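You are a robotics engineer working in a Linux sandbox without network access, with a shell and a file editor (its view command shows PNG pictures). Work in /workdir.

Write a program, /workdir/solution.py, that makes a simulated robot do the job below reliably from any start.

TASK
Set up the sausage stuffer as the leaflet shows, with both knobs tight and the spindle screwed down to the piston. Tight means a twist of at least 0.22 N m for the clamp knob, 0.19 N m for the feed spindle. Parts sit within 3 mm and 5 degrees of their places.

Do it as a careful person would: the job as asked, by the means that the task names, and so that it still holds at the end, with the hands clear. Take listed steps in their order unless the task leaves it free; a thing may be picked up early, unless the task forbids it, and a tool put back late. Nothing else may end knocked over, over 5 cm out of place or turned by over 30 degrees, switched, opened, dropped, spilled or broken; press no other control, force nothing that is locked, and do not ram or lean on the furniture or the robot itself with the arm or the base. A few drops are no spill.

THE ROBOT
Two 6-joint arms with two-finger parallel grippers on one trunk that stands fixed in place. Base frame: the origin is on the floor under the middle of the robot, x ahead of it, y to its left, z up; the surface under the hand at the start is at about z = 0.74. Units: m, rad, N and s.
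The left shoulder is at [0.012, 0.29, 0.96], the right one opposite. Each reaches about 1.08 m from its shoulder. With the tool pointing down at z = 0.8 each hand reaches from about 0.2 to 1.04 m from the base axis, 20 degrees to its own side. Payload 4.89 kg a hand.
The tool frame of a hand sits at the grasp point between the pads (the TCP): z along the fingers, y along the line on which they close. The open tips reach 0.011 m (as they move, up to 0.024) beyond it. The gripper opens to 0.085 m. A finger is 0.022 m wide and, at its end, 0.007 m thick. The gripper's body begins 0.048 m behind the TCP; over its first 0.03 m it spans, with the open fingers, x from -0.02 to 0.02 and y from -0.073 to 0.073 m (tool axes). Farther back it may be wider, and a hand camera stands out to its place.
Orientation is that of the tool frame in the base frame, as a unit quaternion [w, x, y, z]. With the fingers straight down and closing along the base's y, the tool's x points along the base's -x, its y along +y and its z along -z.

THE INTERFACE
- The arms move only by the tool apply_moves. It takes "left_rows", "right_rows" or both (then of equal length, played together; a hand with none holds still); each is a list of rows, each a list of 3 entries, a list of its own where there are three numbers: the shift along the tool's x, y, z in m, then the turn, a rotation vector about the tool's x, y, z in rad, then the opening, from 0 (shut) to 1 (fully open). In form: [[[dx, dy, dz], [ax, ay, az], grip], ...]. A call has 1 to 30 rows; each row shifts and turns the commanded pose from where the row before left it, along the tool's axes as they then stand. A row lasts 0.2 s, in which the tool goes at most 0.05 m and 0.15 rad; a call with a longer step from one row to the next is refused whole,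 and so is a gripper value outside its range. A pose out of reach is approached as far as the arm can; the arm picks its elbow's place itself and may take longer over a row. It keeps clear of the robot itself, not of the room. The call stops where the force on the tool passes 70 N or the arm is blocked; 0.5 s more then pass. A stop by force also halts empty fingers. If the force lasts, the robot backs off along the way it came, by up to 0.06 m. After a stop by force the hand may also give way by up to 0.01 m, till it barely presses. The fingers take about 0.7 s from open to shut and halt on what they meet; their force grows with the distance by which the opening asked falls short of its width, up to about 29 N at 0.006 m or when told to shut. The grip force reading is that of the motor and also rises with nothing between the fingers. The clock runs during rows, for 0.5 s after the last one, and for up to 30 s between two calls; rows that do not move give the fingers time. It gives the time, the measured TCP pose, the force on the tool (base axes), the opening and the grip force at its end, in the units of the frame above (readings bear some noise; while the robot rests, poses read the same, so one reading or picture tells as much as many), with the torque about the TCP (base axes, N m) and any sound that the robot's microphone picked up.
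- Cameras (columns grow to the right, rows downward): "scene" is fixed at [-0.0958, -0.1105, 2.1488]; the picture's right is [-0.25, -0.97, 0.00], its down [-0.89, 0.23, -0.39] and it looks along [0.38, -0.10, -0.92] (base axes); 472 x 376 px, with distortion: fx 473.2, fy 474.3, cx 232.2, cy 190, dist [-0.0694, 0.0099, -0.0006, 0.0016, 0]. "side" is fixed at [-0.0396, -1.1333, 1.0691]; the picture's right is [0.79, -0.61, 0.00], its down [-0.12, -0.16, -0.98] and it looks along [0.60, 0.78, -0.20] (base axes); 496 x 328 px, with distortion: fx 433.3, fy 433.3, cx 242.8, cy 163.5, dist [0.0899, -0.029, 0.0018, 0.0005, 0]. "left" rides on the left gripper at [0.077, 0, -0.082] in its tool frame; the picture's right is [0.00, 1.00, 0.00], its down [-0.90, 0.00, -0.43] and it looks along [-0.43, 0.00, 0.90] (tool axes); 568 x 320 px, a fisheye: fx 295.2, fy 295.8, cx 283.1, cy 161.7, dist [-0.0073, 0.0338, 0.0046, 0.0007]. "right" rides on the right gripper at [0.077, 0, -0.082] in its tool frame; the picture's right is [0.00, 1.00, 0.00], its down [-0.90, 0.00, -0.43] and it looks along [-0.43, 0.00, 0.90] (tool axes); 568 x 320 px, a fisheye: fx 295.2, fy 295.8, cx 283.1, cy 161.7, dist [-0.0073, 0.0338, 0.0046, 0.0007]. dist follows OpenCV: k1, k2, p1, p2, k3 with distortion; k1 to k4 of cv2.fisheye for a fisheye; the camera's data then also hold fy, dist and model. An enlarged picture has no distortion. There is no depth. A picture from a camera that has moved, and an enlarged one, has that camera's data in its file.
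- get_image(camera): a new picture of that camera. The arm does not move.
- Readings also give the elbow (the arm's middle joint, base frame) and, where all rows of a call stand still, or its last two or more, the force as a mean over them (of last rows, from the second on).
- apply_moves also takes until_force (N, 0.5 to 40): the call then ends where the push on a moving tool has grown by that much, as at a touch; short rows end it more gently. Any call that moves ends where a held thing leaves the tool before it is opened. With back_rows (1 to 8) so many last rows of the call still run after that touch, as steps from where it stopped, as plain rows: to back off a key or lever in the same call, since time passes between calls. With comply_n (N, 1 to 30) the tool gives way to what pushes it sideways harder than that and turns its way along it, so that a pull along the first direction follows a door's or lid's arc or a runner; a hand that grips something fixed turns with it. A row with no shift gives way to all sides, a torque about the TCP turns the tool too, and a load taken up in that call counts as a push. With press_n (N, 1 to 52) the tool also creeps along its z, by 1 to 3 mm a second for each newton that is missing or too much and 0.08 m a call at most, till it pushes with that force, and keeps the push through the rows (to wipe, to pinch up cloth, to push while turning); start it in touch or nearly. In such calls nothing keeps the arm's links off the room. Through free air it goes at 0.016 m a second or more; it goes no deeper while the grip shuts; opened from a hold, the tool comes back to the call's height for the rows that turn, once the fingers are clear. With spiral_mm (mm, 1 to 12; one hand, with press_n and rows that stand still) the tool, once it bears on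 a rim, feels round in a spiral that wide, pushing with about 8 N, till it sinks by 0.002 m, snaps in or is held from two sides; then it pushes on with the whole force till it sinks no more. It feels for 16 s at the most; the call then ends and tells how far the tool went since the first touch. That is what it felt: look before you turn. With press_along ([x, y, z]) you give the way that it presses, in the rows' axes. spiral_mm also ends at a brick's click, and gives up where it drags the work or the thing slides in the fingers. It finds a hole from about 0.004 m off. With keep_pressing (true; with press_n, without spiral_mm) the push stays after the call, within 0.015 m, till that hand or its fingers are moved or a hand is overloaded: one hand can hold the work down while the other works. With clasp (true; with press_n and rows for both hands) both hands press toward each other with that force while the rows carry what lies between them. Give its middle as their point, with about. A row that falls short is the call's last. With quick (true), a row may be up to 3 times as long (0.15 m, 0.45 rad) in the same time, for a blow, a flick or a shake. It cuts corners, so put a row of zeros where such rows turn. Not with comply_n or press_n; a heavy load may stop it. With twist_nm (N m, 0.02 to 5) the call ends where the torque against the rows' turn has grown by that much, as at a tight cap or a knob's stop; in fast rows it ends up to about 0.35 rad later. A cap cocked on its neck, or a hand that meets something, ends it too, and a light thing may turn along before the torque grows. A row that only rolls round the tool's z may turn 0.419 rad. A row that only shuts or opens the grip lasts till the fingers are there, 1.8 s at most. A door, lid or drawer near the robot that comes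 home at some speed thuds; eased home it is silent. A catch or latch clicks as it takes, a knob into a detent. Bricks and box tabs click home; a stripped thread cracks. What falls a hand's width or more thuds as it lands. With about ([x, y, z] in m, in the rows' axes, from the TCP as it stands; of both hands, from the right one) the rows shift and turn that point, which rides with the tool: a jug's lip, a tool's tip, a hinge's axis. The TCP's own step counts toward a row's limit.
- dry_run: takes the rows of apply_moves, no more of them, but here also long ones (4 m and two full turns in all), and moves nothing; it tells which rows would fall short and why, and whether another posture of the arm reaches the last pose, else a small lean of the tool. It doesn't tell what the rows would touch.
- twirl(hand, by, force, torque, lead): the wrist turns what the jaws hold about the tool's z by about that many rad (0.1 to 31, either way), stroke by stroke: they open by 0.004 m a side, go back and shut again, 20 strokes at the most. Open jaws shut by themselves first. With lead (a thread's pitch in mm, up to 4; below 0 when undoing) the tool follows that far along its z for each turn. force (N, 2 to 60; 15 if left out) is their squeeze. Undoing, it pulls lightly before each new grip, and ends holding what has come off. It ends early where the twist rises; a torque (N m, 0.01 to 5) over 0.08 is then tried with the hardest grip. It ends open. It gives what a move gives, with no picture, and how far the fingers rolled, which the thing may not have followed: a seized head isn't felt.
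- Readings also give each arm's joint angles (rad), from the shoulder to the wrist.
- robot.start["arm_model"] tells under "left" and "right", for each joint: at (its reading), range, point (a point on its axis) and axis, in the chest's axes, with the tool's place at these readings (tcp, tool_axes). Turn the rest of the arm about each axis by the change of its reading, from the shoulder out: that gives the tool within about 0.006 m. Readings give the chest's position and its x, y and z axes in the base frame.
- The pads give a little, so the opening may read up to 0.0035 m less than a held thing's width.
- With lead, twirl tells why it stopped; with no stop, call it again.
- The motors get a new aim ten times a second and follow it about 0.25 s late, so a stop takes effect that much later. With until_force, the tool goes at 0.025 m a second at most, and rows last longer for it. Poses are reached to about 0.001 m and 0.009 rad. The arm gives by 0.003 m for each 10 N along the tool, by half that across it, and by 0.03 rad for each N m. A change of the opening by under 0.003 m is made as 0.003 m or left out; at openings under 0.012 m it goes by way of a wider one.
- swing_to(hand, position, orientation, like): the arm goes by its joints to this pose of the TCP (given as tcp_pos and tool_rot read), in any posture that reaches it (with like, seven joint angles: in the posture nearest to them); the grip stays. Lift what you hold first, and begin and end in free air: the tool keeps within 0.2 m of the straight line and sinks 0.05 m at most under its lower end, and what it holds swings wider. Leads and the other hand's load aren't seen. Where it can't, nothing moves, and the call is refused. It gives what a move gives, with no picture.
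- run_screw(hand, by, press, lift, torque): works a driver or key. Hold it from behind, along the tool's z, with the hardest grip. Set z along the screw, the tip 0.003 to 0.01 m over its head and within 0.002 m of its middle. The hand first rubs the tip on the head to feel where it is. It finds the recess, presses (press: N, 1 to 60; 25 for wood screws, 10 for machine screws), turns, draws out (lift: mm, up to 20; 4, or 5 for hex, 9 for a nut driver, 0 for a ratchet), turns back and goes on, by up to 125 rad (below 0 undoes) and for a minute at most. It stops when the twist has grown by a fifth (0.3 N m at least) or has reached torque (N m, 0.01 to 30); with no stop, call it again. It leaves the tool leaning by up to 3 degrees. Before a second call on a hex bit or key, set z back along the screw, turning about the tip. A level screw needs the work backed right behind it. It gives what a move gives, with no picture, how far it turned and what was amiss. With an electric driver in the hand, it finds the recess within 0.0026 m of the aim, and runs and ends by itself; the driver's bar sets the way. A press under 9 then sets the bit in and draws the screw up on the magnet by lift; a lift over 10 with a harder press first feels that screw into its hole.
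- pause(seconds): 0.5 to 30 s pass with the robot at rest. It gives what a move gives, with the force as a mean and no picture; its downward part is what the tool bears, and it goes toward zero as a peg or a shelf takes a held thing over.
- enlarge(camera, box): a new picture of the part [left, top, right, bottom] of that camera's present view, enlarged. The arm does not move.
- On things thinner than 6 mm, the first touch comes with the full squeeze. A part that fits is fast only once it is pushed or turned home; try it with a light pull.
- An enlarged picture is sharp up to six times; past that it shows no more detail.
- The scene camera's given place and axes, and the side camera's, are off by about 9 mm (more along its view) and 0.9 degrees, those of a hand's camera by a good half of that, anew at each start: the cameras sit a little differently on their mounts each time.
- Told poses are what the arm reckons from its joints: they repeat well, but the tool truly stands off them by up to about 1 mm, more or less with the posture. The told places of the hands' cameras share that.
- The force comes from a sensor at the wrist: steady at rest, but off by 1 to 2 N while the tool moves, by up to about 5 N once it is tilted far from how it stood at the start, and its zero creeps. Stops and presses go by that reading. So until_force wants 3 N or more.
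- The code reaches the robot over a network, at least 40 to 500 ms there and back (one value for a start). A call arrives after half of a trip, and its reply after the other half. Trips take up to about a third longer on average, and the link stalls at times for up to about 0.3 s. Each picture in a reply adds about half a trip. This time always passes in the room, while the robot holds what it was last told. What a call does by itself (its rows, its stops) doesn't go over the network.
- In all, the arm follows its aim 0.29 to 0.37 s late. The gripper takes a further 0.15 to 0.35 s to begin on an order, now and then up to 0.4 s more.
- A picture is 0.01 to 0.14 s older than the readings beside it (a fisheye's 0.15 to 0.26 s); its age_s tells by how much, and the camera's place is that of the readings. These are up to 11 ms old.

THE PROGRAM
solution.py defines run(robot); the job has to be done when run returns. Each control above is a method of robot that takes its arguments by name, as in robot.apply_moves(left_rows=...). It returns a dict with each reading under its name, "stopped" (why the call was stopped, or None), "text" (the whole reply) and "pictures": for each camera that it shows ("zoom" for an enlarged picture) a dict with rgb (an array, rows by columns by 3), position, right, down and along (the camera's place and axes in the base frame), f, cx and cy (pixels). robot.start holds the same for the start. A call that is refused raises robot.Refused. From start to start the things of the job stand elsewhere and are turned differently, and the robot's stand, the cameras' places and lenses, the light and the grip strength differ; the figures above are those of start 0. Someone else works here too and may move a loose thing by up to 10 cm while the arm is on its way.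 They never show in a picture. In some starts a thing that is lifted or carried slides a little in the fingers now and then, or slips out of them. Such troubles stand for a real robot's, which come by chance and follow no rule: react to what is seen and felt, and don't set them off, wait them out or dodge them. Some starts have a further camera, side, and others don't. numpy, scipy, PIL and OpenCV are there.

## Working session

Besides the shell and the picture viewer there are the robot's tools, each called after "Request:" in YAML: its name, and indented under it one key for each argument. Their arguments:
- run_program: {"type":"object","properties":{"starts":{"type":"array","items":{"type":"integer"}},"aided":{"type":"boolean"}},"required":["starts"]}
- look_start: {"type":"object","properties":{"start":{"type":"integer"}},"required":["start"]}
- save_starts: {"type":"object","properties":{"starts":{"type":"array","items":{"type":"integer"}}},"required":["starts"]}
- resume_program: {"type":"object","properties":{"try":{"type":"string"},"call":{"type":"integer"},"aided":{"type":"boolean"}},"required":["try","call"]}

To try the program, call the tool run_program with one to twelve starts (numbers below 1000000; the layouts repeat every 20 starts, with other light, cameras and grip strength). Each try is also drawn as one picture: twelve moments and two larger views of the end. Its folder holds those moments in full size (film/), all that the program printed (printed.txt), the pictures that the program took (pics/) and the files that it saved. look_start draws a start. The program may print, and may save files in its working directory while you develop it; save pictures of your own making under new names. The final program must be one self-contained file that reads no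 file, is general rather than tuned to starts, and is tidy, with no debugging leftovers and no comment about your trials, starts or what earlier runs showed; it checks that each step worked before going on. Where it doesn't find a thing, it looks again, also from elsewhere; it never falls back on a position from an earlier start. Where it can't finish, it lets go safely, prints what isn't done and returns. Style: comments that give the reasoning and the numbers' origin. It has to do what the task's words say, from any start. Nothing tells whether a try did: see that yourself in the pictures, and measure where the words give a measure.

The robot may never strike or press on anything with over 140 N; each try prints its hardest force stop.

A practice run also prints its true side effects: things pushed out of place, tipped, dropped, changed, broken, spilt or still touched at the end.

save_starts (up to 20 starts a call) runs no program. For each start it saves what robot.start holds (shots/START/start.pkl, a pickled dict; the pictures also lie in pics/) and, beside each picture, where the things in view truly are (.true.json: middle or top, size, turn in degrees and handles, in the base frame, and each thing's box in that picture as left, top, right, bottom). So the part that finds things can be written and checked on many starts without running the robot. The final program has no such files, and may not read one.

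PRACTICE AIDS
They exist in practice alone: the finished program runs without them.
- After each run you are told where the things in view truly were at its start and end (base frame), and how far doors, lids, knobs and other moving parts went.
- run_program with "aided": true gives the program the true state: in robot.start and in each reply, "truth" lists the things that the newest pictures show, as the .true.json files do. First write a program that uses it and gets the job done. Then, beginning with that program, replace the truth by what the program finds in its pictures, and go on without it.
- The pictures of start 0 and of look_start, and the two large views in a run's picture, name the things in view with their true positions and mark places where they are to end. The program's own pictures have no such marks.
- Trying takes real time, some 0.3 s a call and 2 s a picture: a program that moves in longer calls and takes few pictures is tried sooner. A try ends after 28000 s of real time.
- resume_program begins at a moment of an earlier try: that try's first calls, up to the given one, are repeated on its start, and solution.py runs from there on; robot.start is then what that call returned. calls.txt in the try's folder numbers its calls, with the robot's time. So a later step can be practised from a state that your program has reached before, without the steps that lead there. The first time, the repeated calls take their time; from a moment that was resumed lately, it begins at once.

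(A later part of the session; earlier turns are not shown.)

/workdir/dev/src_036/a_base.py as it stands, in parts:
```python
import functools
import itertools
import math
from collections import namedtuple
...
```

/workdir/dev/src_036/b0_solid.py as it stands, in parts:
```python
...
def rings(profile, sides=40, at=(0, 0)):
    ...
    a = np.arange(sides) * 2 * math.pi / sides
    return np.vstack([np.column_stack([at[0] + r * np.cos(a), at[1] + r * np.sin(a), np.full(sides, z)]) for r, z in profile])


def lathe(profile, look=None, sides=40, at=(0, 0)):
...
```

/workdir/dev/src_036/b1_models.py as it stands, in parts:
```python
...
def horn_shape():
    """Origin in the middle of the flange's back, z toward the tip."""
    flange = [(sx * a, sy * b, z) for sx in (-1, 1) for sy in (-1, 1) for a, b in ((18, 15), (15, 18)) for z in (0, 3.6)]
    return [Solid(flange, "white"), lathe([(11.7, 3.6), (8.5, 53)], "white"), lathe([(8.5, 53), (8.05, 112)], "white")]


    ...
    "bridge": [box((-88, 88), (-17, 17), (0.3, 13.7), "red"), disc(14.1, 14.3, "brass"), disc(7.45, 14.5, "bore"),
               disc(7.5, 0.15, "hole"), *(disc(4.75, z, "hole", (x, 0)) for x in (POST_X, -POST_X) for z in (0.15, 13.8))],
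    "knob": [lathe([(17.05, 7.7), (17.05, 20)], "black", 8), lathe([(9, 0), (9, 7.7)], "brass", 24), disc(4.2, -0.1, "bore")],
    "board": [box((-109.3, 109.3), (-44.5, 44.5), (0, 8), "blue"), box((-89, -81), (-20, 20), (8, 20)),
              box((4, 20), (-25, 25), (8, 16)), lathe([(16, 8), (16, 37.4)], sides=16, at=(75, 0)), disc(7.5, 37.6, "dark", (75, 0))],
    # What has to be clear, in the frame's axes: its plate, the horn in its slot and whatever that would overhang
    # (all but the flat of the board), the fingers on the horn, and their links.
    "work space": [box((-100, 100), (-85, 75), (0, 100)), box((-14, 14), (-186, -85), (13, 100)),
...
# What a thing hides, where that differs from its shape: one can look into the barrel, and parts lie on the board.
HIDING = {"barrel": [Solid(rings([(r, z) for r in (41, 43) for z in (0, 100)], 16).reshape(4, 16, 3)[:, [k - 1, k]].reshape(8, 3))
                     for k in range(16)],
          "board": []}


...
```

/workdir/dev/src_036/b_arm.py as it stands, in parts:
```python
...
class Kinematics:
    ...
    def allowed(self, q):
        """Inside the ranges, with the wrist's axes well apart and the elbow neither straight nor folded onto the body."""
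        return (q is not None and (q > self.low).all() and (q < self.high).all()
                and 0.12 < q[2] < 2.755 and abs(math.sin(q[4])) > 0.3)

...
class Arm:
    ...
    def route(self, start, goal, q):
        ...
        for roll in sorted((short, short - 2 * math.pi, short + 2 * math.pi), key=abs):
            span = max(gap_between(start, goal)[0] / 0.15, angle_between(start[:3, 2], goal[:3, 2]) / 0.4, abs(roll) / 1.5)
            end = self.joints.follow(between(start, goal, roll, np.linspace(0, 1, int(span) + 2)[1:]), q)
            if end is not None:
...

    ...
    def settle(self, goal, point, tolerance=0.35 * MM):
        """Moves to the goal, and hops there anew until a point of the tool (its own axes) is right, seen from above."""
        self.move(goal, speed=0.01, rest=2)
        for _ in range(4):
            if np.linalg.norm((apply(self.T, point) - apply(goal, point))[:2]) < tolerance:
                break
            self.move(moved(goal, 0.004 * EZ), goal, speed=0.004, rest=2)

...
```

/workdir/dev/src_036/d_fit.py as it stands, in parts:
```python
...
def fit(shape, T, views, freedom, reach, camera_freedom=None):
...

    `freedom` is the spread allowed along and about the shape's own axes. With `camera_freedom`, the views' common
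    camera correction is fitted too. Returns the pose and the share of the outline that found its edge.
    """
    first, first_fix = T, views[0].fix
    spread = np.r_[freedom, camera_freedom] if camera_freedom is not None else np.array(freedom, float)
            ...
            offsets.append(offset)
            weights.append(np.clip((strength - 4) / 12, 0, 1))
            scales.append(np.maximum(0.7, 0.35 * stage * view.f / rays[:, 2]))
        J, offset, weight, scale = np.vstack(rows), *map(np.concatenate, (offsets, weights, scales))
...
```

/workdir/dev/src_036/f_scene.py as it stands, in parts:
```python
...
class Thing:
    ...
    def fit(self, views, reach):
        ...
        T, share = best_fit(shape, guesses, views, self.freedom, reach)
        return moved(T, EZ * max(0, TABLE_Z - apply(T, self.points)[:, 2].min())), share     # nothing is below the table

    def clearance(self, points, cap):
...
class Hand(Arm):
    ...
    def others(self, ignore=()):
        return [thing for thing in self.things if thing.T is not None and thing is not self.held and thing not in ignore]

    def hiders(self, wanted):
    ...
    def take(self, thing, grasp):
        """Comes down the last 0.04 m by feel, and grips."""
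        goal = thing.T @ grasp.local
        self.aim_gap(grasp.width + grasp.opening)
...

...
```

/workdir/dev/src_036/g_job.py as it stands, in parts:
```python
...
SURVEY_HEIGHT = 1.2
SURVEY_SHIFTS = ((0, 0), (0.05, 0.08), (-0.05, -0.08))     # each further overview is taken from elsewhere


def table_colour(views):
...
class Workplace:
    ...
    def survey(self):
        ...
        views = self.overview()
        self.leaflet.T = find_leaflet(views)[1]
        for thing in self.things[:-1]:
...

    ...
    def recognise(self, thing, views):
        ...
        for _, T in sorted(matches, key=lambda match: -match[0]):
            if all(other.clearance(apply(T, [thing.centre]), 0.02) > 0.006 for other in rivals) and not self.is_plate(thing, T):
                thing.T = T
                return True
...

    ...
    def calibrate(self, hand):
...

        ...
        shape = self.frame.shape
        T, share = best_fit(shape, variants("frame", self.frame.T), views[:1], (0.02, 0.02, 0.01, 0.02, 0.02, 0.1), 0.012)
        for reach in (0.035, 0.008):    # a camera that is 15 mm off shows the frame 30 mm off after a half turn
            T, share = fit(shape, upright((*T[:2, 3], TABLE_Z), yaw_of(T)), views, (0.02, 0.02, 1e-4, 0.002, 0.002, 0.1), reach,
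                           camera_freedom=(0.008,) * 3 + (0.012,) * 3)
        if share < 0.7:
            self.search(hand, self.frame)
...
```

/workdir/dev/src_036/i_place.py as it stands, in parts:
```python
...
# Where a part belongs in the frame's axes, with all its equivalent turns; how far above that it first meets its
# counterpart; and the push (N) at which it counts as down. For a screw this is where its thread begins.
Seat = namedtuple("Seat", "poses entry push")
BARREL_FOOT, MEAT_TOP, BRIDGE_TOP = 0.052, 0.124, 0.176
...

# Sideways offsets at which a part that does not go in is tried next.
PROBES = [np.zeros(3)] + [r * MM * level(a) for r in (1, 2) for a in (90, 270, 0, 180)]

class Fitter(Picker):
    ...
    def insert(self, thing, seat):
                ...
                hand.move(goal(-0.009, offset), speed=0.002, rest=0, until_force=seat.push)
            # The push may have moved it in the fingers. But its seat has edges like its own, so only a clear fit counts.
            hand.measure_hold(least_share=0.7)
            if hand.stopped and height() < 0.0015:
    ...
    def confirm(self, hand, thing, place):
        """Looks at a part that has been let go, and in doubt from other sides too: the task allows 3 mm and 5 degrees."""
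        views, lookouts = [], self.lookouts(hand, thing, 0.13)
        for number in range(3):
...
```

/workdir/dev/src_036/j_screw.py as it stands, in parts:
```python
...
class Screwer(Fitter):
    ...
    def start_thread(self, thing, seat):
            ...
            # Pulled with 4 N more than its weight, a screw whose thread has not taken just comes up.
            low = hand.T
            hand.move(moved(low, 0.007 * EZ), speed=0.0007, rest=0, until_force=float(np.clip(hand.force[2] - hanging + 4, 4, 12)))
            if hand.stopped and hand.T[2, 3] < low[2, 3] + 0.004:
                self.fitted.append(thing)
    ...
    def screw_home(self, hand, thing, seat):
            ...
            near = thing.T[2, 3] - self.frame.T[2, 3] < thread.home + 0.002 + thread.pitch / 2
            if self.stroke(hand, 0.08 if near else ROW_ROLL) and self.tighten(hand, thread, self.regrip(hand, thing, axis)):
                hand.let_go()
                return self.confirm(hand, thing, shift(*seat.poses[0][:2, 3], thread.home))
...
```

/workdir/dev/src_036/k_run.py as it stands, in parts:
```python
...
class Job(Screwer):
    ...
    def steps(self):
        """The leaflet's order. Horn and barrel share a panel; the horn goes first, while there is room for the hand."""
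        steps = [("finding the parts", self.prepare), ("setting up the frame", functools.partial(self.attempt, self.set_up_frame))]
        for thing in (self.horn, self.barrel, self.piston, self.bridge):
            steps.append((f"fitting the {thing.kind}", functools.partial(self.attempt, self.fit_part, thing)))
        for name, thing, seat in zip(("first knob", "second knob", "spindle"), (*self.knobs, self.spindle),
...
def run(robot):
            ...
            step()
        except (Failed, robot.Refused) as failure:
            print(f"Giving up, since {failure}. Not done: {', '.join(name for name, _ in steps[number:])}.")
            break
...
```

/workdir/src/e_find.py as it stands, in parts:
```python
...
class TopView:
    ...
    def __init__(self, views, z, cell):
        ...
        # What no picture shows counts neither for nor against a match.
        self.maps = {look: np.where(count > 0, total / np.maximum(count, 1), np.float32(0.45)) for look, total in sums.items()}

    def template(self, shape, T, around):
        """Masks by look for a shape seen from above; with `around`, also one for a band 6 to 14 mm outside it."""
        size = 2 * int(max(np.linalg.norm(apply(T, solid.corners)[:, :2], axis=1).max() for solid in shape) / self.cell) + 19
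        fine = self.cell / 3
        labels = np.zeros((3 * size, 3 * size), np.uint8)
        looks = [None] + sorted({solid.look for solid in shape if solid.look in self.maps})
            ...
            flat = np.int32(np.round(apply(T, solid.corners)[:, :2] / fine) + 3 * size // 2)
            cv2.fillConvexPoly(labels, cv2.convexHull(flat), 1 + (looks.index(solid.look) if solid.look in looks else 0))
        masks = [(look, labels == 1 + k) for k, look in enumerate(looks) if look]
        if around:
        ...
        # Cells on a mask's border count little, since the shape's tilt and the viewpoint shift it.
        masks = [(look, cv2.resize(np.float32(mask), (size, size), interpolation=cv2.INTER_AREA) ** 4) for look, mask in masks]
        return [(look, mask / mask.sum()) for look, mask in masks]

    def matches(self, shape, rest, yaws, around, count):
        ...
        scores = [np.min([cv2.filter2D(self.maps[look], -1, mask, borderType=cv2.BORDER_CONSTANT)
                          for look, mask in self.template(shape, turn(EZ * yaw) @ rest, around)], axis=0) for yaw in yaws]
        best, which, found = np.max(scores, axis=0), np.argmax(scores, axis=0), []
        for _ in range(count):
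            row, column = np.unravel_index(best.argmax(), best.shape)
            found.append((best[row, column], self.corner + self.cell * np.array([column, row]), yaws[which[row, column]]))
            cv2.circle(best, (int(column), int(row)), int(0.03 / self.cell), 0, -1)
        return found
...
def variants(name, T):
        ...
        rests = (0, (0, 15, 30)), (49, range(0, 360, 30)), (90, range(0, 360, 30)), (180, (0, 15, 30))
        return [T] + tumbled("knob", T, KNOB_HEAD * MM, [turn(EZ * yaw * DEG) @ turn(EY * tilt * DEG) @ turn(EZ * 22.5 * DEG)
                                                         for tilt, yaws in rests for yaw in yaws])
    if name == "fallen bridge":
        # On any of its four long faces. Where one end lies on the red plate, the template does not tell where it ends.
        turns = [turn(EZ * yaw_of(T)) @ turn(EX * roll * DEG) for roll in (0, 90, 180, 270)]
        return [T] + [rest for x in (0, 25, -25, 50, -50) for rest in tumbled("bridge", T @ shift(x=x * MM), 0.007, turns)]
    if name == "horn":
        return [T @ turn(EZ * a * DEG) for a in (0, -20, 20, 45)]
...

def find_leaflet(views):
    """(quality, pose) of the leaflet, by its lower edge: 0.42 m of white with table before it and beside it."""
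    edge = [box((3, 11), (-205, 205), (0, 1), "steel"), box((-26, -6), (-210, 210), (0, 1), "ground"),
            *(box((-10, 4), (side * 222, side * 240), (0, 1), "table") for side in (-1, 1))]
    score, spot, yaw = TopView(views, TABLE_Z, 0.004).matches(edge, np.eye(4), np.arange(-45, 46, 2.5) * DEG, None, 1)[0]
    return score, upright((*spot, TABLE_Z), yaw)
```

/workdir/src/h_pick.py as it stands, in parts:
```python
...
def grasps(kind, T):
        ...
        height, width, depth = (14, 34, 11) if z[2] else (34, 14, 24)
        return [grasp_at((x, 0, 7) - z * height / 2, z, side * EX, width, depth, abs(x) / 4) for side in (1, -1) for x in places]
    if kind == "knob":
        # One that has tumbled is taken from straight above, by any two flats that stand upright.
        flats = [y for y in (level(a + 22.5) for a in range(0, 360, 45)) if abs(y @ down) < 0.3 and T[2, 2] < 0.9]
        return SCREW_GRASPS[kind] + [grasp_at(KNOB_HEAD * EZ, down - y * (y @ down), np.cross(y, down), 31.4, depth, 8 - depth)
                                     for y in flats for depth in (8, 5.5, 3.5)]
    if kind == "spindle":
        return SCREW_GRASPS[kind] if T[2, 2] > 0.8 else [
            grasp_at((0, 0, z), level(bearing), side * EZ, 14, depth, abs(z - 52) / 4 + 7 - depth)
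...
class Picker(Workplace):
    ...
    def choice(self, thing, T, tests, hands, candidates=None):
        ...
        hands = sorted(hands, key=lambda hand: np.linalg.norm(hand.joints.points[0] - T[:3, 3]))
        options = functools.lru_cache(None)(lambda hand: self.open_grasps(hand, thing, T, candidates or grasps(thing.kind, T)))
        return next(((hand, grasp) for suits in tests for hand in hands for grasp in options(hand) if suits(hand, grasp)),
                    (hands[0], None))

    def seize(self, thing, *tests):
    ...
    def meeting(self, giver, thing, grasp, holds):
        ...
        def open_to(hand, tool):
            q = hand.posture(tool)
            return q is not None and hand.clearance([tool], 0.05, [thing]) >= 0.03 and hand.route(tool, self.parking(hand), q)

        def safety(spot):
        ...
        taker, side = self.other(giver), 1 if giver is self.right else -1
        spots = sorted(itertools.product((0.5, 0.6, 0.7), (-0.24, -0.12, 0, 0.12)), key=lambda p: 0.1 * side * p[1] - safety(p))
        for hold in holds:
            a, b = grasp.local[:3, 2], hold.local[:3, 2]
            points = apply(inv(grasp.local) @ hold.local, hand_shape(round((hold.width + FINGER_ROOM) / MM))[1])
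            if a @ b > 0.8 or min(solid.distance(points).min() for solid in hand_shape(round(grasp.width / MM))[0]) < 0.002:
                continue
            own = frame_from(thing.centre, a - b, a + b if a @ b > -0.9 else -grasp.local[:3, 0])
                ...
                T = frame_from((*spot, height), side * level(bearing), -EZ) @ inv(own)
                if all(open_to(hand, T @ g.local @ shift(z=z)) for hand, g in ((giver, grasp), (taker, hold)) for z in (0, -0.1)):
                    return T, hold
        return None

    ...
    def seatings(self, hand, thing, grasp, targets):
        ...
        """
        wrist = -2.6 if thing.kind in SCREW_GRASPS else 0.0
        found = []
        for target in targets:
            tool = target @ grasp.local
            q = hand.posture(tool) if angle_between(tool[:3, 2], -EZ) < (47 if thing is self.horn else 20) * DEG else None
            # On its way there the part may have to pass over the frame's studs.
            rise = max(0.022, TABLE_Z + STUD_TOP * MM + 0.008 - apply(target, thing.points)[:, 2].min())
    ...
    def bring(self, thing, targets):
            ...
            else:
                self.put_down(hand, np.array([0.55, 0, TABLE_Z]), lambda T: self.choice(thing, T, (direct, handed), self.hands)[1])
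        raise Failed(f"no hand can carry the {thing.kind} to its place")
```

```bash
cd /workdir && python3 - <<'F'
exec(open('/workdir/dev/ed.py').read())
sub('a_base.py','''import functools
import itertools
''','''"""Sets up the sausage stuffer in the leaflet's order: frame, horn and barrel, piston, bridge, knobs, spindle.

The fits leave about 1 mm of play, far less than the cameras' told places are good to. So each hand camera is first
calibrated on the frame, and everything is then measured by fitting the parts' outlines in its enlarged pictures: a
part on the table, the same part in the fingers, and the frame just before the part goes in. The last millimetres
go by feel, and the screws are tightened by the wrist's torque reading. A step that fails its check is tried again
from fresh pictures.

Lengths are in m and angles in rad, except in the shapes and grasps, which are in mm and degrees.
"""

import functools
import itertools
''')
sub('b0_solid.py','''    return np.vstack([np.column_stack([at[0] + r * np.cos(a), at[1] + r * np.sin(a), np.full(sides, z)]) for r, z in profile])
''','''    return np.vstack([np.column_stack([at[0] + r * np.cos(a), at[1] + r * np.sin(a), np.full(sides, z)])
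                      for r, z in profile])
''')
sub('b1_models.py','''    flange = [(sx * a, sy * b, z) for sx in (-1, 1) for sy in (-1, 1) for a, b in ((18, 15), (15, 18)) for z in (0, 3.6)]
''','''    flange = [(sx * a, sy * b, z) for sx in (-1, 1) for sy in (-1, 1)
              for a, b in ((18, 15), (15, 18)) for z in (0, 3.6)]
''')
sub('b1_models.py','''               disc(7.5, 0.15, "hole"), *(disc(4.75, z, "hole", (x, 0)) for x in (POST_X, -POST_X) for z in (0.15, 13.8))],
    "knob": [lathe([(17.05, 7.7), (17.05, 20)], "black", 8), lathe([(9, 0), (9, 7.7)], "brass", 24), disc(4.2, -0.1, "bore")],
''','''               disc(7.5, 0.15, "hole"),
               *(disc(4.75, z, "hole", (x, 0)) for x in (POST_X, -POST_X) for z in (0.15, 13.8))],
    "knob": [lathe([(17.05, 7.7), (17.05, 20)], "black", 8), lathe([(9, 0), (9, 7.7)], "brass", 24),
             disc(4.2, -0.1, "bore")],
''')
sub('b1_models.py','''              box((4, 20), (-25, 25), (8, 16)), lathe([(16, 8), (16, 37.4)], sides=16, at=(75, 0)), disc(7.5, 37.6, "dark", (75, 0))],
''','''              box((4, 20), (-25, 25), (8, 16)), lathe([(16, 8), (16, 37.4)], sides=16, at=(75, 0)),
              disc(7.5, 37.6, "dark", (75, 0))],
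''')
sub('b1_models.py','''HIDING = {"barrel": [Solid(rings([(r, z) for r in (41, 43) for z in (0, 100)], 16).reshape(4, 16, 3)[:, [k - 1, k]].reshape(8, 3))
                     for k in range(16)],
          "board": []}
''','''BARREL_WALL = rings([(r, z) for r in (41, 43) for z in (0, 100)], 16).reshape(4, 16, 3)
HIDING = {"barrel": [Solid(BARREL_WALL[:, [k - 1, k]].reshape(8, 3)) for k in range(16)], "board": []}
''')
sub('b_arm.py','''        """Inside the ranges, with the wrist's axes well apart and the elbow neither straight nor folded onto the body."""
''','''        """Inside the ranges, with the wrist's axes well apart and the elbow neither straight nor folded up."""
''')
sub('b_arm.py','''            span = max(gap_between(start, goal)[0] / 0.15, angle_between(start[:3, 2], goal[:3, 2]) / 0.4, abs(roll) / 1.5)
''','''            # The steps are short enough for the solver to stay in one posture.
            span = max(gap_between(start, goal)[0] / 0.15, angle_between(start[:3, 2], goal[:3, 2]) / 0.4,
                       abs(roll) / 1.5)
''')
sub('e_find.py','''        self.maps = {look: np.where(count > 0, total / np.maximum(count, 1), np.float32(0.45)) for look, total in sums.items()}
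''','''        self.maps = {look: np.where(count > 0, total / np.maximum(count, 1), np.float32(0.45))
                     for look, total in sums.items()}
''')
sub('e_find.py','''        size = 2 * int(max(np.linalg.norm(apply(T, solid.corners)[:, :2], axis=1).max() for solid in shape) / self.cell) + 19
        fine = self.cell / 3
''','''        radius = max(np.linalg.norm(apply(T, solid.corners)[:, :2], axis=1).max() for solid in shape)
        size, fine = 2 * int(radius / self.cell) + 19, self.cell / 3
''')
sub('e_find.py','''            cv2.fillConvexPoly(labels, cv2.convexHull(flat), 1 + (looks.index(solid.look) if solid.look in looks else 0))
''','''            label = 1 + (looks.index(solid.look) if solid.look in looks else 0)
            cv2.fillConvexPoly(labels, cv2.convexHull(flat), label)
''')
sub('e_find.py','''        masks = [(look, cv2.resize(np.float32(mask), (size, size), interpolation=cv2.INTER_AREA) ** 4) for look, mask in masks]
''','''        masks = [(look, cv2.resize(np.float32(mask), (size, size), interpolation=cv2.INTER_AREA) ** 4)
                 for look, mask in masks]
''')
sub('e_find.py','''                          for look, mask in self.template(shape, turn(EZ * yaw) @ rest, around)], axis=0) for yaw in yaws]
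''','''                          for look, mask in self.template(shape, turn(EZ * yaw) @ rest, around)], axis=0)
                  for yaw in yaws]
''')
sub('e_find.py','''            found.append((best[row, column], self.corner + self.cell * np.array([column, row]), yaws[which[row, column]]))
''','''            spot = self.corner + self.cell * np.array([column, row])
            found.append((best[row, column], spot, yaws[which[row, column]]))
''')
sub('e_find.py','''        return [T] + tumbled("knob", T, KNOB_HEAD * MM, [turn(EZ * yaw * DEG) @ turn(EY * tilt * DEG) @ turn(EZ * 22.5 * DEG)
                                                         for tilt, yaws in rests for yaw in yaws])
''','''        turns = [turn(EZ * yaw * DEG) @ turn(EY * tilt * DEG) @ turn(EZ * 22.5 * DEG)
                 for tilt, yaws in rests for yaw in yaws]
        return [T] + tumbled("knob", T, KNOB_HEAD * MM, turns)
''')
sub('e_find.py','''        # On any of its four long faces. Where one end lies on the red plate, the template does not tell where it ends.
''','''        # On any long face. Where one end lies on the red plate, the template does not tell where it ends.
''')
sub('e_find.py','''        return [T] + [rest for x in (0, 25, -25, 50, -50) for rest in tumbled("bridge", T @ shift(x=x * MM), 0.007, turns)]
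''','''        places = [T @ shift(x=x * MM) for x in (0, 25, -25, 50, -50)]
        return [T] + [rest for place in places for rest in tumbled("bridge", place, 0.007, turns)]
''')
sub('e_find.py','''    score, spot, yaw = TopView(views, TABLE_Z, 0.004).matches(edge, np.eye(4), np.arange(-45, 46, 2.5) * DEG, None, 1)[0]
    return score, upright((*spot, TABLE_Z), yaw)
''','''    yaws = np.arange(-45, 46, 2.5) * DEG        # it faces the robot
    _, spot, yaw = TopView(views, TABLE_Z, 0.004).matches(edge, np.eye(4), yaws, None, 1)[0]
    return upright((*spot, TABLE_Z), yaw)
''')
sub('e_find.py','''    """(quality, pose) of the leaflet, by its lower edge: 0.42 m of white with table before it and beside it."""
''','''    """The leaflet's pose, by its lower edge: 0.42 m of white with table before it and beside it."""
''')
sub('g_job.py','find_leaflet(views)[1]','find_leaflet(views)')
sub('f_scene.py','''        return moved(T, EZ * max(0, TABLE_Z - apply(T, self.points)[:, 2].min())), share     # nothing is below the table
''','''        sunk = max(0, TABLE_Z - apply(T, self.points)[:, 2].min())      # nothing lies below the table
        return moved(T, sunk * EZ), share
''')
sub('f_scene.py','''        return [thing for thing in self.things if thing.T is not None and thing is not self.held and thing not in ignore]
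''','''        return [thing for thing in self.things if thing.T is not None and thing not in (self.held, *ignore)]
''')
sub('g_job.py','''            if all(other.clearance(apply(T, [thing.centre]), 0.02) > 0.006 for other in rivals) and not self.is_plate(thing, T):
''','''            apart = all(other.clearance(apply(T, [thing.centre]), 0.02) > 0.006 for other in rivals)
            if apart and not self.is_plate(thing, T):
''')
sub('g_job.py','''        T, share = best_fit(shape, variants("frame", self.frame.T), views[:1], (0.02, 0.02, 0.01, 0.02, 0.02, 0.1), 0.012)
        for reach in (0.035, 0.008):    # a camera that is 15 mm off shows the frame 30 mm off after a half turn
            T, share = fit(shape, upright((*T[:2, 3], TABLE_Z), yaw_of(T)), views, (0.02, 0.02, 1e-4, 0.002, 0.002, 0.1), reach,
                           camera_freedom=(0.008,) * 3 + (0.012,) * 3)
''','''        rough, on_table = (0.02, 0.02, 0.01, 0.02, 0.02, 0.1), (0.02, 0.02, 1e-4, 0.002, 0.002, 0.1)
        T, share = best_fit(shape, variants("frame", self.frame.T), views[:1], rough, 0.012)
        for reach in (0.035, 0.008):    # a camera that is 15 mm off shows the frame 30 mm off after a half turn
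            T, share = fit(shape, upright((*T[:2, 3], TABLE_Z), yaw_of(T)), views, on_table, reach, CAMERA_ERROR)
''')
sub('g_job.py','''SURVEY_SHIFTS = ((0, 0), (0.05, 0.08), (-0.05, -0.08))     # each further overview is taken from elsewhere
''','''SURVEY_SHIFTS = ((0, 0), (0.05, 0.08), (-0.05, -0.08))     # each further overview is taken from elsewhere
CAMERA_ERROR = (0.008,) * 3 + (0.012,) * 3                 # a little more than the 5 mm and 0.5 degrees that are told
''')
sub('h_pick.py','''        return [grasp_at((x, 0, 7) - z * height / 2, z, side * EX, width, depth, abs(x) / 4) for side in (1, -1) for x in places]
''','''        return [grasp_at((x, 0, 7) - z * height / 2, z, side * EX, width, depth, abs(x) / 4)
                for side in (1, -1) for x in places]
''')
sub('h_pick.py','''        return SCREW_GRASPS[kind] + [grasp_at(KNOB_HEAD * EZ, down - y * (y @ down), np.cross(y, down), 31.4, depth, 8 - depth)
                                     for y in flats for depth in (8, 5.5, 3.5)]
''','''        return SCREW_GRASPS[kind] + [
            grasp_at(KNOB_HEAD * EZ, down - y * (y @ down), np.cross(y, down), 31.4, depth, 8 - depth)
            for y in flats for depth in (8, 5.5, 3.5)]
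''')
sub('h_pick.py','''        options = functools.lru_cache(None)(lambda hand: self.open_grasps(hand, thing, T, candidates or grasps(thing.kind, T)))
        return next(((hand, grasp) for suits in tests for hand in hands for grasp in options(hand) if suits(hand, grasp)),
                    (hands[0], None))
''','''        candidates = candidates or grasps(thing.kind, T)
        options = functools.lru_cache(None)(lambda hand: self.open_grasps(hand, thing, T, candidates))
        passing = ((hand, grasp) for suits in tests for hand in hands for grasp in options(hand) if suits(hand, grasp))
        return next(passing, (hands[0], None))
''')
sub('h_pick.py','''            return q is not None and hand.clearance([tool], 0.05, [thing]) >= 0.03 and hand.route(tool, self.parking(hand), q)
''','''            return (q is not None and hand.clearance([tool], 0.05, [thing]) >= 0.03
                    and hand.route(tool, self.parking(hand), q))
''')
sub('h_pick.py','''        spots = sorted(itertools.product((0.5, 0.6, 0.7), (-0.24, -0.12, 0, 0.12)), key=lambda p: 0.1 * side * p[1] - safety(p))
''','''        spots = sorted(itertools.product((0.5, 0.6, 0.7), (-0.24, -0.12, 0, 0.12)),       # where both arms reach
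                       key=lambda spot: 0.1 * side * spot[1] - safety(spot))
        own_solids = hand_shape(round(grasp.width / MM))[0]
''')
sub('h_pick.py','''            if a @ b > 0.8 or min(solid.distance(points).min() for solid in hand_shape(round(grasp.width / MM))[0]) < 0.002:
''','''            if a @ b > 0.8 or min(solid.distance(points).min() for solid in own_solids) < 0.002:
''')
sub('h_pick.py','''                if all(open_to(hand, T @ g.local @ shift(z=z)) for hand, g in ((giver, grasp), (taker, hold)) for z in (0, -0.1)):
''','''                if all(open_to(hand, T @ g.local @ shift(z=z))
                       for hand, g in ((giver, grasp), (taker, hold)) for z in (0, -0.1)):
''')
sub('h_pick.py','''            q = hand.posture(tool) if angle_between(tool[:3, 2], -EZ) < (47 if thing is self.horn else 20) * DEG else None
''','''            q = hand.posture(tool) if angle_between(tool[:3, 2], -EZ) < most_lean else None
''')
sub('h_pick.py','''        wrist = -2.6 if thing.kind in SCREW_GRASPS else 0.0
''','''        wrist = -2.6 if thing.kind in SCREW_GRASPS else 0.0
        most_lean = (47 if thing is self.horn else 20) * DEG        # the horn may lie rolled by up to 45 degrees
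''')
sub('h_pick.py','''                self.put_down(hand, np.array([0.55, 0, TABLE_Z]), lambda T: self.choice(thing, T, (direct, handed), self.hands)[1])
''','''                self.put_down(hand, np.array([0.55, 0, TABLE_Z]),
                              lambda T: self.choice(thing, T, (direct, handed), self.hands)[1])
''')
sub('i_place.py','''            # The push may have moved it in the fingers. But its seat has edges like its own, so only a clear fit counts.
''','''            # The push may have moved it in the fingers. Its seat has edges like its own, so only a clear fit counts.
''')
sub('i_place.py','''        """Looks at a part that has been let go, and in doubt from other sides too: the task allows 3 mm and 5 degrees."""
''','''        """Looks at a part that has been let go, in doubt from other sides too. The task allows 3 mm and 5 degrees."""
''')
sub('j_screw.py','''            low = hand.T
            hand.move(moved(low, 0.007 * EZ), speed=0.0007, rest=0, until_force=float(np.clip(hand.force[2] - hanging + 4, 4, 12)))
''','''            low, pull = hand.T, float(np.clip(hand.force[2] - hanging + 4, 4, 12))
            hand.move(moved(low, 0.007 * EZ), speed=0.0007, rest=0, until_force=pull)
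''')
sub('j_screw.py','''            if self.stroke(hand, 0.08 if near else ROW_ROLL) and self.tighten(hand, thread, self.regrip(hand, thing, axis)):
''','''            resists = self.stroke(hand, 0.08 if near else ROW_ROLL)
            if resists and self.tighten(hand, thread, self.regrip(hand, thing, axis)):
''')
sub('k_run.py','''        steps = [("finding the parts", self.prepare), ("setting up the frame", functools.partial(self.attempt, self.set_up_frame))]
''','''        steps = [("finding the parts", self.prepare),
                 ("setting up the frame", functools.partial(self.attempt, self.set_up_frame))]
''')
F
grep -n '.\{121,\}' src/*.py; grep -n "find_leaflet" dev/*.py | head
```

```text
(no output)
```

```bash
cd /workdir && python3 - <<'F'
exec(open('/workdir/dev/ed.py').read())
sub('d_fit.py','''    camera correction is fitted too. Returns the pose and the share of the outline that found its edge.
    """
''','''    camera correction is fitted too. Returns the pose and the share of the outline that found its edge. That share
    is the test for every sighting: shadows cost a true fit up to a third, while chance edges give under a half.
    """
''')
sub('d_fit.py','''            weights.append(np.clip((strength - 4) / 12, 0, 1))
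''','''            weights.append(np.clip((strength - 4) / 12, 0, 1))      # the grain alone makes steps of 4 grey levels
''')
sub('b_arm.py','''        """Moves to the goal, and hops there anew until a point of the tool (its own axes) is right, seen from above."""
''','''        """Moves to the goal, and hops there anew until a point of the tool (its own axes) is right, seen from above.

        The tolerance is about a third of the parts' play.
        """
''')
sub('f_scene.py','''        """Comes down the last 0.04 m by feel, and grips."""
''','''        """Comes down the last 0.04 m by feel, and grips. The opening may read 3.5 mm less than the part is wide."""
''')
sub('i_place.py','''# counterpart; and the push (N) at which it counts as down. For a screw this is where its thread begins.
''','''# counterpart; and the push (N) at which it counts as down, which is above the 3 N that the moving sensor can tell
# and above the rub of the fit. For a screw the place is where its thread begins. Heights follow from the shapes.
''')
sub('i_place.py','''# Sideways offsets at which a part that does not go in is tried next.
''','''# Sideways offsets, in steps of the play, at which a part that does not go in is tried next.
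''')
sub('k_run.py','''        except (Failed, robot.Refused) as failure:
            print(f"Giving up''','''        except Exception as failure:    # whatever has gone wrong, the hands still have to let go safely
            print(f"Giving up''')
F
grep -n '.\{121,\}' src/*.py; ./b.sh; python3 - <<'F'
# unused names
import ast,re,collections
s=open('/workdir/solution.py').read(); t=ast.parse(s)
defs=[n.name for n in ast.walk(t) if isinstance(n,(ast.FunctionDef,ast.ClassDef))]
for n in t.body:
    if isinstance(n,ast.Assign):
        defs+=[x.id for tg in n.targets for x in ast.walk(tg) if isinstance(x,ast.Name)]
    if isinstance(n,(ast.Import,ast.ImportFrom)): defs+=[a.asname or a.name for a in n.names]
uses=collections.Counter([n.id for n in ast.walk(t) if isinstance(n,ast.Name) and isinstance(n.ctx,ast.Load)]+[n.attr for n in ast.walk(t) if isinstance(n,ast.Attribute) and isinstance(n.ctx,ast.Load)])
print('unused',[d for d in defs if not uses[d] and not d.startswith('__')])
attrs={n.attr for n in ast.walk(t) if isinstance(n,ast.Attribute) and isinstance(n.ctx,ast.Store)}
print('unread attrs',[a for a in attrs if not uses[a]])
for f in ast.walk(t):
    if isinstance(f,ast.FunctionDef):
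        st={n.id for n in ast.walk(f) if isinstance(n,ast.Name) and isinstance(n.ctx,ast.Store)}|{a.arg for a in f.args.args}
        ld={n.id for n in ast.walk(f) if isinstance(n,ast.Name) and isinstance(n.ctx,ast.Load)}
        u=st-ld-{'_','self'}
        if u: print(f.name,u)
F
```

```text
1941 solution.py
unused ['run', 'map_coordinates']
unread attrs []
warmth {'g'}
anyhow {'grasp', 'hand'}
```

```bash
cd /workdir && sed -i '/^from scipy.ndimage import map_coordinates/d' src/a_base.py && ./b.sh dev/m_all.py && grep -n map_coord solution.py; cp -r src dev/src_037
```

```text
2043 solution.py
```

Request:
run_program:
  starts: [104,105,106,107,108,109,113,114,115,116,100,111]

```text
start 104: the program ran to its end; ended at 1022 s after 469 calls; force stops 0; side effects: none; picture: runs/037_start104/film.png
truly, at the start (base frame, m): stuffer frame middle [0.806, 0.016, 0.834], turned -107.0 degrees; stuffing horn middle [0.617, -0.302, 0.753], turned -88.0 degrees; filled barrel middle [0.565, 0.124, 0.79], turned -165.0 degrees; piston middle [0.87, 0.279, 0.756], turned 158.0 degrees; bridge middle [0.642, 0.29, 0.747], turned -97.0 degrees; clamp knob middle [0.714, -0.353, 0.75], turned -68.0 degrees; clamp knob middle [0.486, -0.256, 0.75], turned -177.0 degrees; feed spindle middle [0.558, -0.026, 0.752], turned 163.0 degrees; drying board middle [0.65, -0.22, 0.759], turned -90.0 degrees
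truly, at the end (base frame, m): stuffer frame middle [0.781, 0.029, 0.834], turned -107.0 degrees; stuffing horn middle [0.665, 0.065, 0.774], turned -107.0 degrees; filled barrel middle [0.785, 0.027, 0.842], turned -132.0 degrees; piston middle [0.785, 0.028, 0.88], turned 171.0 degrees; bridge middle [0.786, 0.028, 0.909], turned 73.0 degrees; clamp knob middle [0.765, -0.039, 0.926], turned 74.0 degrees; clamp knob middle [0.806, 0.094, 0.926], turned 5.0 degrees; feed spindle middle [0.786, 0.028, 0.951], turned -15.0 degrees

start 105: the program ran to its end; ended at 1139 s after 514 calls; force stops 0; side effects: none; picture: runs/037_start105/film.png
truly, at the start (base frame, m): stuffer frame middle [0.72, -0.008, 0.834], turned -6.0 degrees; stuffing horn middle [0.742, -0.166, 0.763], turned -79.0 degrees; filled barrel middle [0.779, 0.181, 0.79], turned -91.0 degrees; piston middle [0.655, 0.28, 0.756], turned 55.0 degrees; bridge middle [0.543, 0.031, 0.747], turned -91.0 degrees; clamp knob middle [0.487, -0.285, 0.75], turned -62.0 degrees; clamp knob middle [0.512, -0.114, 0.75], turned 40.0 degrees; feed spindle middle [0.663, -0.356, 0.752], turned 62.0 degrees; drying board middle [0.712, -0.196, 0.759], turned -92.0 degrees
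truly, at the end (base frame, m): stuffer frame middle [0.715, -0.024, 0.834], turned -8.0 degrees; stuffing horn middle [0.697, -0.144, 0.774], turned -8.0 degrees; filled barrel middle [0.716, -0.02, 0.842], turned -99.0 degrees; piston middle [0.716, -0.019, 0.88], turned 29.0 degrees; bridge middle [0.716, -0.019, 0.909], turned -8.0 degrees; clamp knob middle [0.646, -0.01, 0.926], turned 86.0 degrees; clamp knob middle [0.785, -0.029, 0.926], turned 179.0 degrees; feed spindle middle [0.716, -0.019, 0.951], turned -20.0 degrees
110 Try 1: the frame is not where it was.
401 Try 1: the spindle slipped out of the right hand.

start 106: the program ran to its end; ended at 988 s after 456 calls; force stops 0; side effects: none; picture: runs/037_start106/film.png
truly, at the start (base frame, m): stuffer frame middle [0.561, 0.054, 0.834], turned 5.0 degrees; stuffing horn middle [0.652, -0.138, 0.761], turned 50.0 degrees; filled barrel middle [0.759, 0.135, 0.79], turned 73.0 degrees; piston middle [0.571, 0.237, 0.756], turned 106.0 degrees; bridge middle [0.546, 0.405, 0.747], turned -32.0 degrees; clamp knob middle [0.541, -0.196, 0.75], turned -106.0 degrees; clamp knob middle [0.519, -0.128, 0.75], turned -16.0 degrees; feed spindle middle [0.771, -0.081, 0.755], turned -156.0 degrees; drying board middle [0.699, -0.154, 0.759], turned -99.0 degrees
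truly, at the end (base frame, m): stuffer frame middle [0.561, 0.054, 0.834], turned 5.0 degrees; stuffing horn middle [0.571, -0.066, 0.774], turned 5.0 degrees; filled barrel middle [0.56, 0.06, 0.842], turned 58.0 degrees; piston middle [0.561, 0.06, 0.88], turned 91.0 degrees; bridge middle [0.56, 0.06, 0.909], turned 5.0 degrees; clamp knob middle [0.63, 0.066, 0.926], turned 55.0 degrees; clamp knob middle [0.49, 0.053, 0.926], turned 146.0 degrees; feed spindle middle [0.56, 0.06, 0.951], turned -2.0 degrees

start 107: the program ran to its end; ended at 1096 s after 461 calls; force stops 0; side effects: none; picture: runs/037_start107/film.png
truly, at the start (base frame, m): stuffer frame middle [0.782, 0.029, 0.834], turned 3.0 degrees; stuffing horn middle [0.669, -0.443, 0.753], turned 153.0 degrees; filled barrel middle [0.574, -0.09, 0.79], turned 65.0 degrees; piston middle [0.771, 0.273, 0.756], turned -74.0 degrees; bridge middle [0.596, 0.282, 0.747], turned 28.0 degrees; clamp knob middle [0.765, -0.493, 0.75], turned -38.0 degrees; clamp knob middle [0.878, -0.208, 0.75], turned -162.0 degrees; feed spindle middle [0.752, -0.177, 0.752], turned -78.0 degrees; drying board middle [0.7, -0.244, 0.759], turned -90.0 degrees; leaflet middle [1.076, -0.261, 0.873], turned -99.0 degrees
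truly, at the end (base frame, m): stuffer frame middle [0.756, 0.044, 0.834], turned 1.0 degrees; stuffing horn middle [0.757, -0.077, 0.774], turned 1.0 degrees; filled barrel middle [0.756, 0.049, 0.842], turned 66.0 degrees; piston middle [0.756, 0.048, 0.88], turned -93.0 degrees; bridge middle [0.757, 0.049, 0.909], turned 1.0 degrees; clamp knob middle [0.686, 0.048, 0.926], turned 142.0 degrees; clamp knob middle [0.826, 0.049, 0.926], turned 5.0 degrees; feed spindle middle [0.757, 0.049, 0.951], turned -8.0 degrees

start 108: the program ran to its end; ended at 1129 s after 466 calls; force stops 0; side effects: none; picture: runs/037_start108/film.png
truly, at the start (base frame, m): stuffer frame middle [0.734, -0.015, 0.834], turned -176.0 degrees; stuffing horn middle [0.655, -0.432, 0.753], turned 141.0 degrees; filled barrel middle [0.735, 0.183, 0.79], turned -23.0 degrees; piston middle [0.84, 0.362, 0.756], turned 66.0 degrees; bridge middle [0.518, 0.01, 0.747], turned -16.0 degrees; clamp knob middle [0.51, -0.132, 0.75], turned 3.0 degrees; clamp knob middle [0.803, -0.195, 0.75], turned 129.0 degrees; feed spindle middle [0.515, -0.391, 0.752], turned 93.0 degrees; drying board middle [0.65, -0.27, 0.759], turned -90.0 degrees; leaflet middle [1.001, -0.352, 0.873], turned -102.0 degrees
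truly, at the end (base frame, m): stuffer frame middle [0.734, -0.015, 0.834], turned -176.0 degrees; stuffing horn middle [0.726, 0.105, 0.774], turned -176.0 degrees; filled barrel middle [0.735, -0.02, 0.842], turned -41.0 degrees; piston middle [0.734, -0.021, 0.88], turned 47.0 degrees; bridge middle [0.734, -0.02, 0.909], turned 4.0 degrees; clamp knob middle [0.664, -0.025, 0.926], turned 123.0 degrees; clamp knob middle [0.804, -0.016, 0.926], turned -101.0 degrees; feed spindle middle [0.734, -0.02, 0.951], turned -5.0 degrees
280 Try 1: the knob slipped out of the right hand.

start 109: the program ran to its end; ended at 1145 s after 465 calls; force stops 0; side effects: none; picture: runs/037_start109/film.png
truly, at the start (base frame, m): stuffer frame middle [0.611, -0.055, 0.834], turned -76.0 degrees; stuffing horn middle [0.701, -0.216, 0.755], turned 85.0 degrees; filled barrel middle [0.803, 0.044, 0.79], turned -43.0 degrees; piston middle [0.7, 0.354, 0.756], turned 118.0 degrees; bridge middle [0.601, 0.217, 0.747], turned 89.0 degrees; clamp knob middle [0.731, -0.383, 0.75], turned -40.0 degrees; clamp knob middle [0.673, -0.491, 0.75], turned 92.0 degrees; feed spindle middle [0.855, -0.118, 0.752], turned -124.0 degrees; drying board middle [0.58, -0.268, 0.759], turned -94.0 degrees; leaflet middle [0.897, -0.483, 0.873], turned -93.0 degrees
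truly, at the end (base frame, m): stuffer frame middle [0.611, -0.055, 0.834], turned -77.0 degrees; stuffing horn middle [0.493, -0.082, 0.774], turned -77.0 degrees; filled barrel middle [0.616, -0.054, 0.842], turned -59.0 degrees; piston middle [0.617, -0.054, 0.88], turned 81.0 degrees; bridge middle [0.616, -0.053, 0.909], turned 104.0 degrees; clamp knob middle [0.6, 0.014, 0.926], turned 133.0 degrees; clamp knob middle [0.632, -0.122, 0.926], turned -97.0 degrees; feed spindle middle [0.616, -0.053, 0.951], turned -26.0 degrees

start 113: the program ran to its end; ended at 1053 s after 467 calls; force stops 0; side effects: none; picture: runs/037_start113/film.png
truly, at the start (base frame, m): stuffer frame middle [0.783, -0.002, 0.834], turned 178.0 degrees; stuffing horn middle [0.525, -0.09, 0.753], turned -173.0 degrees; filled barrel middle [0.686, 0.159, 0.79], turned 10.0 degrees; piston middle [0.859, 0.195, 0.756], turned -109.0 degrees; bridge middle [0.556, 0.108, 0.747], turned 73.0 degrees; clamp knob middle [0.618, -0.113, 0.75], turned 47.0 degrees; clamp knob middle [0.589, -0.415, 0.75], turned 150.0 degrees; feed spindle middle [0.753, -0.269, 0.752], turned -2.0 degrees; drying board middle [0.613, -0.292, 0.759], turned -75.0 degrees
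truly, at the end (base frame, m): stuffer frame middle [0.76, 0.01, 0.834], turned -179.0 degrees; stuffing horn middle [0.758, 0.131, 0.774], turned -179.0 degrees; filled barrel middle [0.759, 0.005, 0.842], turned 90.0 degrees; piston middle [0.76, 0.005, 0.88], turned -129.0 degrees; bridge middle [0.76, 0.005, 0.909], turned -179.0 degrees; clamp knob middle [0.69, 0.004, 0.926], turned -170.0 degrees; clamp knob middle [0.83, 0.006, 0.926], turned -59.0 degrees; feed spindle middle [0.76, 0.005, 0.951], turned -10.0 degrees

start 114: the program ran to its end; ended at 1073 s after 433 calls; force stops 0; side effects: none; picture: runs/037_start114/film.png
truly, at the start (base frame, m): stuffer frame middle [0.67, -0.022, 0.834], turned 26.0 degrees; stuffing horn middle [0.571, -0.243, 0.758], turned -27.0 degrees; filled barrel middle [0.894, 0.223, 0.79], turned -152.0 degrees; piston middle [0.639, 0.408, 0.756], turned 130.0 degrees; bridge middle [0.719, 0.191, 0.747], turned 0.0 degrees; clamp knob middle [0.537, -0.376, 0.75], turned -101.0 degrees; clamp knob middle [0.656, -0.362, 0.75], turned -93.0 degrees; feed spindle middle [0.74, -0.336, 0.752], turned 88.0 degrees; drying board middle [0.638, -0.21, 0.759], turned -91.0 degrees
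truly, at the end (base frame, m): stuffer frame middle [0.67, -0.022, 0.834], turned 26.0 degrees; stuffing horn middle [0.722, -0.131, 0.774], turned 26.0 degrees; filled barrel middle [0.668, -0.017, 0.842], turned 174.0 degrees; piston middle [0.668, -0.018, 0.88], turned 97.0 degrees; bridge middle [0.668, -0.018, 0.909], turned 26.0 degrees; clamp knob middle [0.605, -0.048, 0.926], turned 30.0 degrees; clamp knob middle [0.731, 0.013, 0.926], turned 31.0 degrees; feed spindle middle [0.668, -0.018, 0.951], turned -23.0 degrees
86 Try 1: the barrel was moved.

start 115: the program ran to its end; ended at 921 s after 438 calls; force stops 0; side effects: none; picture: runs/037_start115/film.png
truly, at the start (base frame, m): stuffer frame middle [0.684, 0.009, 0.834], turned 106.0 degrees; stuffing horn middle [0.585, -0.336, 0.753], turned -92.0 degrees; filled barrel middle [0.524, 0.253, 0.79], turned -105.0 degrees; piston middle [0.685, 0.389, 0.756], turned -68.0 degrees; bridge middle [0.689, 0.251, 0.747], turned 27.0 degrees; clamp knob middle [0.793, -0.201, 0.75], turned -94.0 degrees; clamp knob middle [0.555, -0.272, 0.75], turned -14.0 degrees; feed spindle middle [0.766, -0.312, 0.752], turned -96.0 degrees; drying board middle [0.65, -0.17, 0.759], turned -90.0 degrees; leaflet middle [0.989, -0.313, 0.873], turned -76.0 degrees
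truly, at the end (base frame, m): stuffer frame middle [0.684, 0.009, 0.834], turned 106.0 degrees; stuffing horn middle [0.8, 0.043, 0.774], turned 106.0 degrees; filled barrel middle [0.68, 0.008, 0.842], turned -120.0 degrees; piston middle [0.68, 0.008, 0.88], turned -117.0 degrees; bridge middle [0.68, 0.007, 0.909], turned -74.0 degrees; clamp knob middle [0.66, 0.074, 0.926], turned 46.0 degrees; clamp knob middle [0.699, -0.06, 0.926], turned 136.0 degrees; feed spindle middle [0.68, 0.007, 0.951], turned -22.0 degrees
110 Try 1: the piston slipped out of the left hand.

start 116: the program ran to its end; ended at 1090 s after 529 calls; force stops 0; side effects: none; picture: runs/037_start116/film.png
truly, at the start (base frame, m): stuffer frame middle [0.641, 0.017, 0.834], turned 41.0 degrees; stuffing horn middle [0.626, -0.386, 0.753], turned 89.0 degrees; filled barrel middle [0.835, -0.008, 0.79], turned 100.0 degrees; piston middle [0.819, 0.237, 0.756], turned 5.0 degrees; bridge middle [0.67, 0.339, 0.747], turned 90.0 degrees; clamp knob middle [0.886, -0.222, 0.75], turned 79.0 degrees; clamp knob middle [0.767, -0.384, 0.75], turned -116.0 degrees; feed spindle middle [0.634, -0.301, 0.755], turned 23.0 degrees; drying board middle [0.7, -0.22, 0.759], turned -90.0 degrees
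truly, at the end (base frame, m): stuffer frame middle [0.641, 0.017, 0.834], turned 41.0 degrees; stuffing horn middle [0.72, -0.074, 0.774], turned 41.0 degrees; filled barrel middle [0.638, 0.021, 0.842], turned 120.0 degrees; piston middle [0.638, 0.021, 0.88], turned 6.0 degrees; bridge middle [0.638, 0.021, 0.909], turned 40.0 degrees; clamp knob middle [0.691, 0.067, 0.926], turned -135.0 degrees; clamp knob middle [0.585, -0.024, 0.926], turned 49.0 degrees; feed spindle middle [0.638, 0.021, 0.951], turned -7.0 degrees
193 Try 1: the piston does not go into its place.
250 Try 1: the fingers missed the knob.

start 100: the program ran to its end; ended at 1197 s after 469 calls; force stops 0; side effects: none; picture: runs/037_start100/film.png
truly, at the start (base frame, m): stuffer frame middle [0.484, -0.242, 0.834], turned 177.0 degrees; stuffing horn middle [0.328, -0.534, 0.753], turned -136.0 degrees; filled barrel middle [0.449, -0.044, 0.79], turned -145.0 degrees; piston middle [0.674, -0.023, 0.756], turned 47.0 degrees; bridge middle [0.417, 0.116, 0.747], turned 37.0 degrees; clamp knob middle [0.48, -0.534, 0.75], turned 2.0 degrees; clamp knob middle [0.318, -0.238, 0.75], turned -114.0 degrees; feed spindle middle [0.35, -0.424, 0.766], turned -168.0 degrees; leaflet middle [0.74, -0.588, 0.873], turned -92.0 degrees; drying board middle [0.436, -0.427, 0.759], turned -97.0 degrees
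truly, at the end (base frame, m): stuffer frame middle [0.484, -0.242, 0.834], turned 177.0 degrees; stuffing horn middle [0.491, -0.121, 0.774], turned 177.0 degrees; filled barrel middle [0.484, -0.247, 0.842], turned -169.0 degrees; piston middle [0.484, -0.247, 0.88], turned 24.0 degrees; bridge middle [0.484, -0.248, 0.909], turned -3.0 degrees; clamp knob middle [0.554, -0.251, 0.926], turned 158.0 degrees; clamp knob middle [0.414, -0.243, 0.926], turned 24.0 degrees; feed spindle middle [0.484, -0.248, 0.951], turned -30.0 degrees
159 Try 1: the fingers missed the bridge.

start 111: the program ran to its end; ended at 1096 s after 452 calls; force stops 0; side effects: none; picture: runs/037_start111/film.png
truly, at the start (base frame, m): stuffer frame middle [0.56, -0.004, 0.834], turned -178.0 degrees; stuffing horn middle [0.779, -0.089, 0.753], turned 89.0 degrees; filled barrel middle [0.787, 0.127, 0.79], turned 25.0 degrees; piston middle [0.714, 0.313, 0.756], turned 107.0 degrees; bridge middle [0.514, 0.185, 0.747], turned 171.0 degrees; clamp knob middle [0.463, -0.359, 0.75], turned 177.0 degrees; clamp knob middle [0.77, -0.309, 0.75], turned -110.0 degrees; feed spindle middle [0.668, -0.473, 0.752], turned 116.0 degrees; drying board middle [0.6, -0.22, 0.759], turned -90.0 degrees
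truly, at the end (base frame, m): stuffer frame middle [0.56, -0.004, 0.834], turned -177.0 degrees; stuffing horn middle [0.556, 0.116, 0.774], turned -177.0 degrees; filled barrel middle [0.561, -0.01, 0.842], turned 7.0 degrees; piston middle [0.561, -0.01, 0.88], turned 70.0 degrees; bridge middle [0.561, -0.009, 0.909], turned -177.0 degrees; clamp knob middle [0.491, -0.013, 0.926], turned 11.0 degrees; clamp knob middle [0.631, -0.006, 0.926], turned 50.0 degrees; feed spindle middle [0.561, -0.009, 0.951], turned -26.0 degrees
54 Try 1: the bridge was moved.
```

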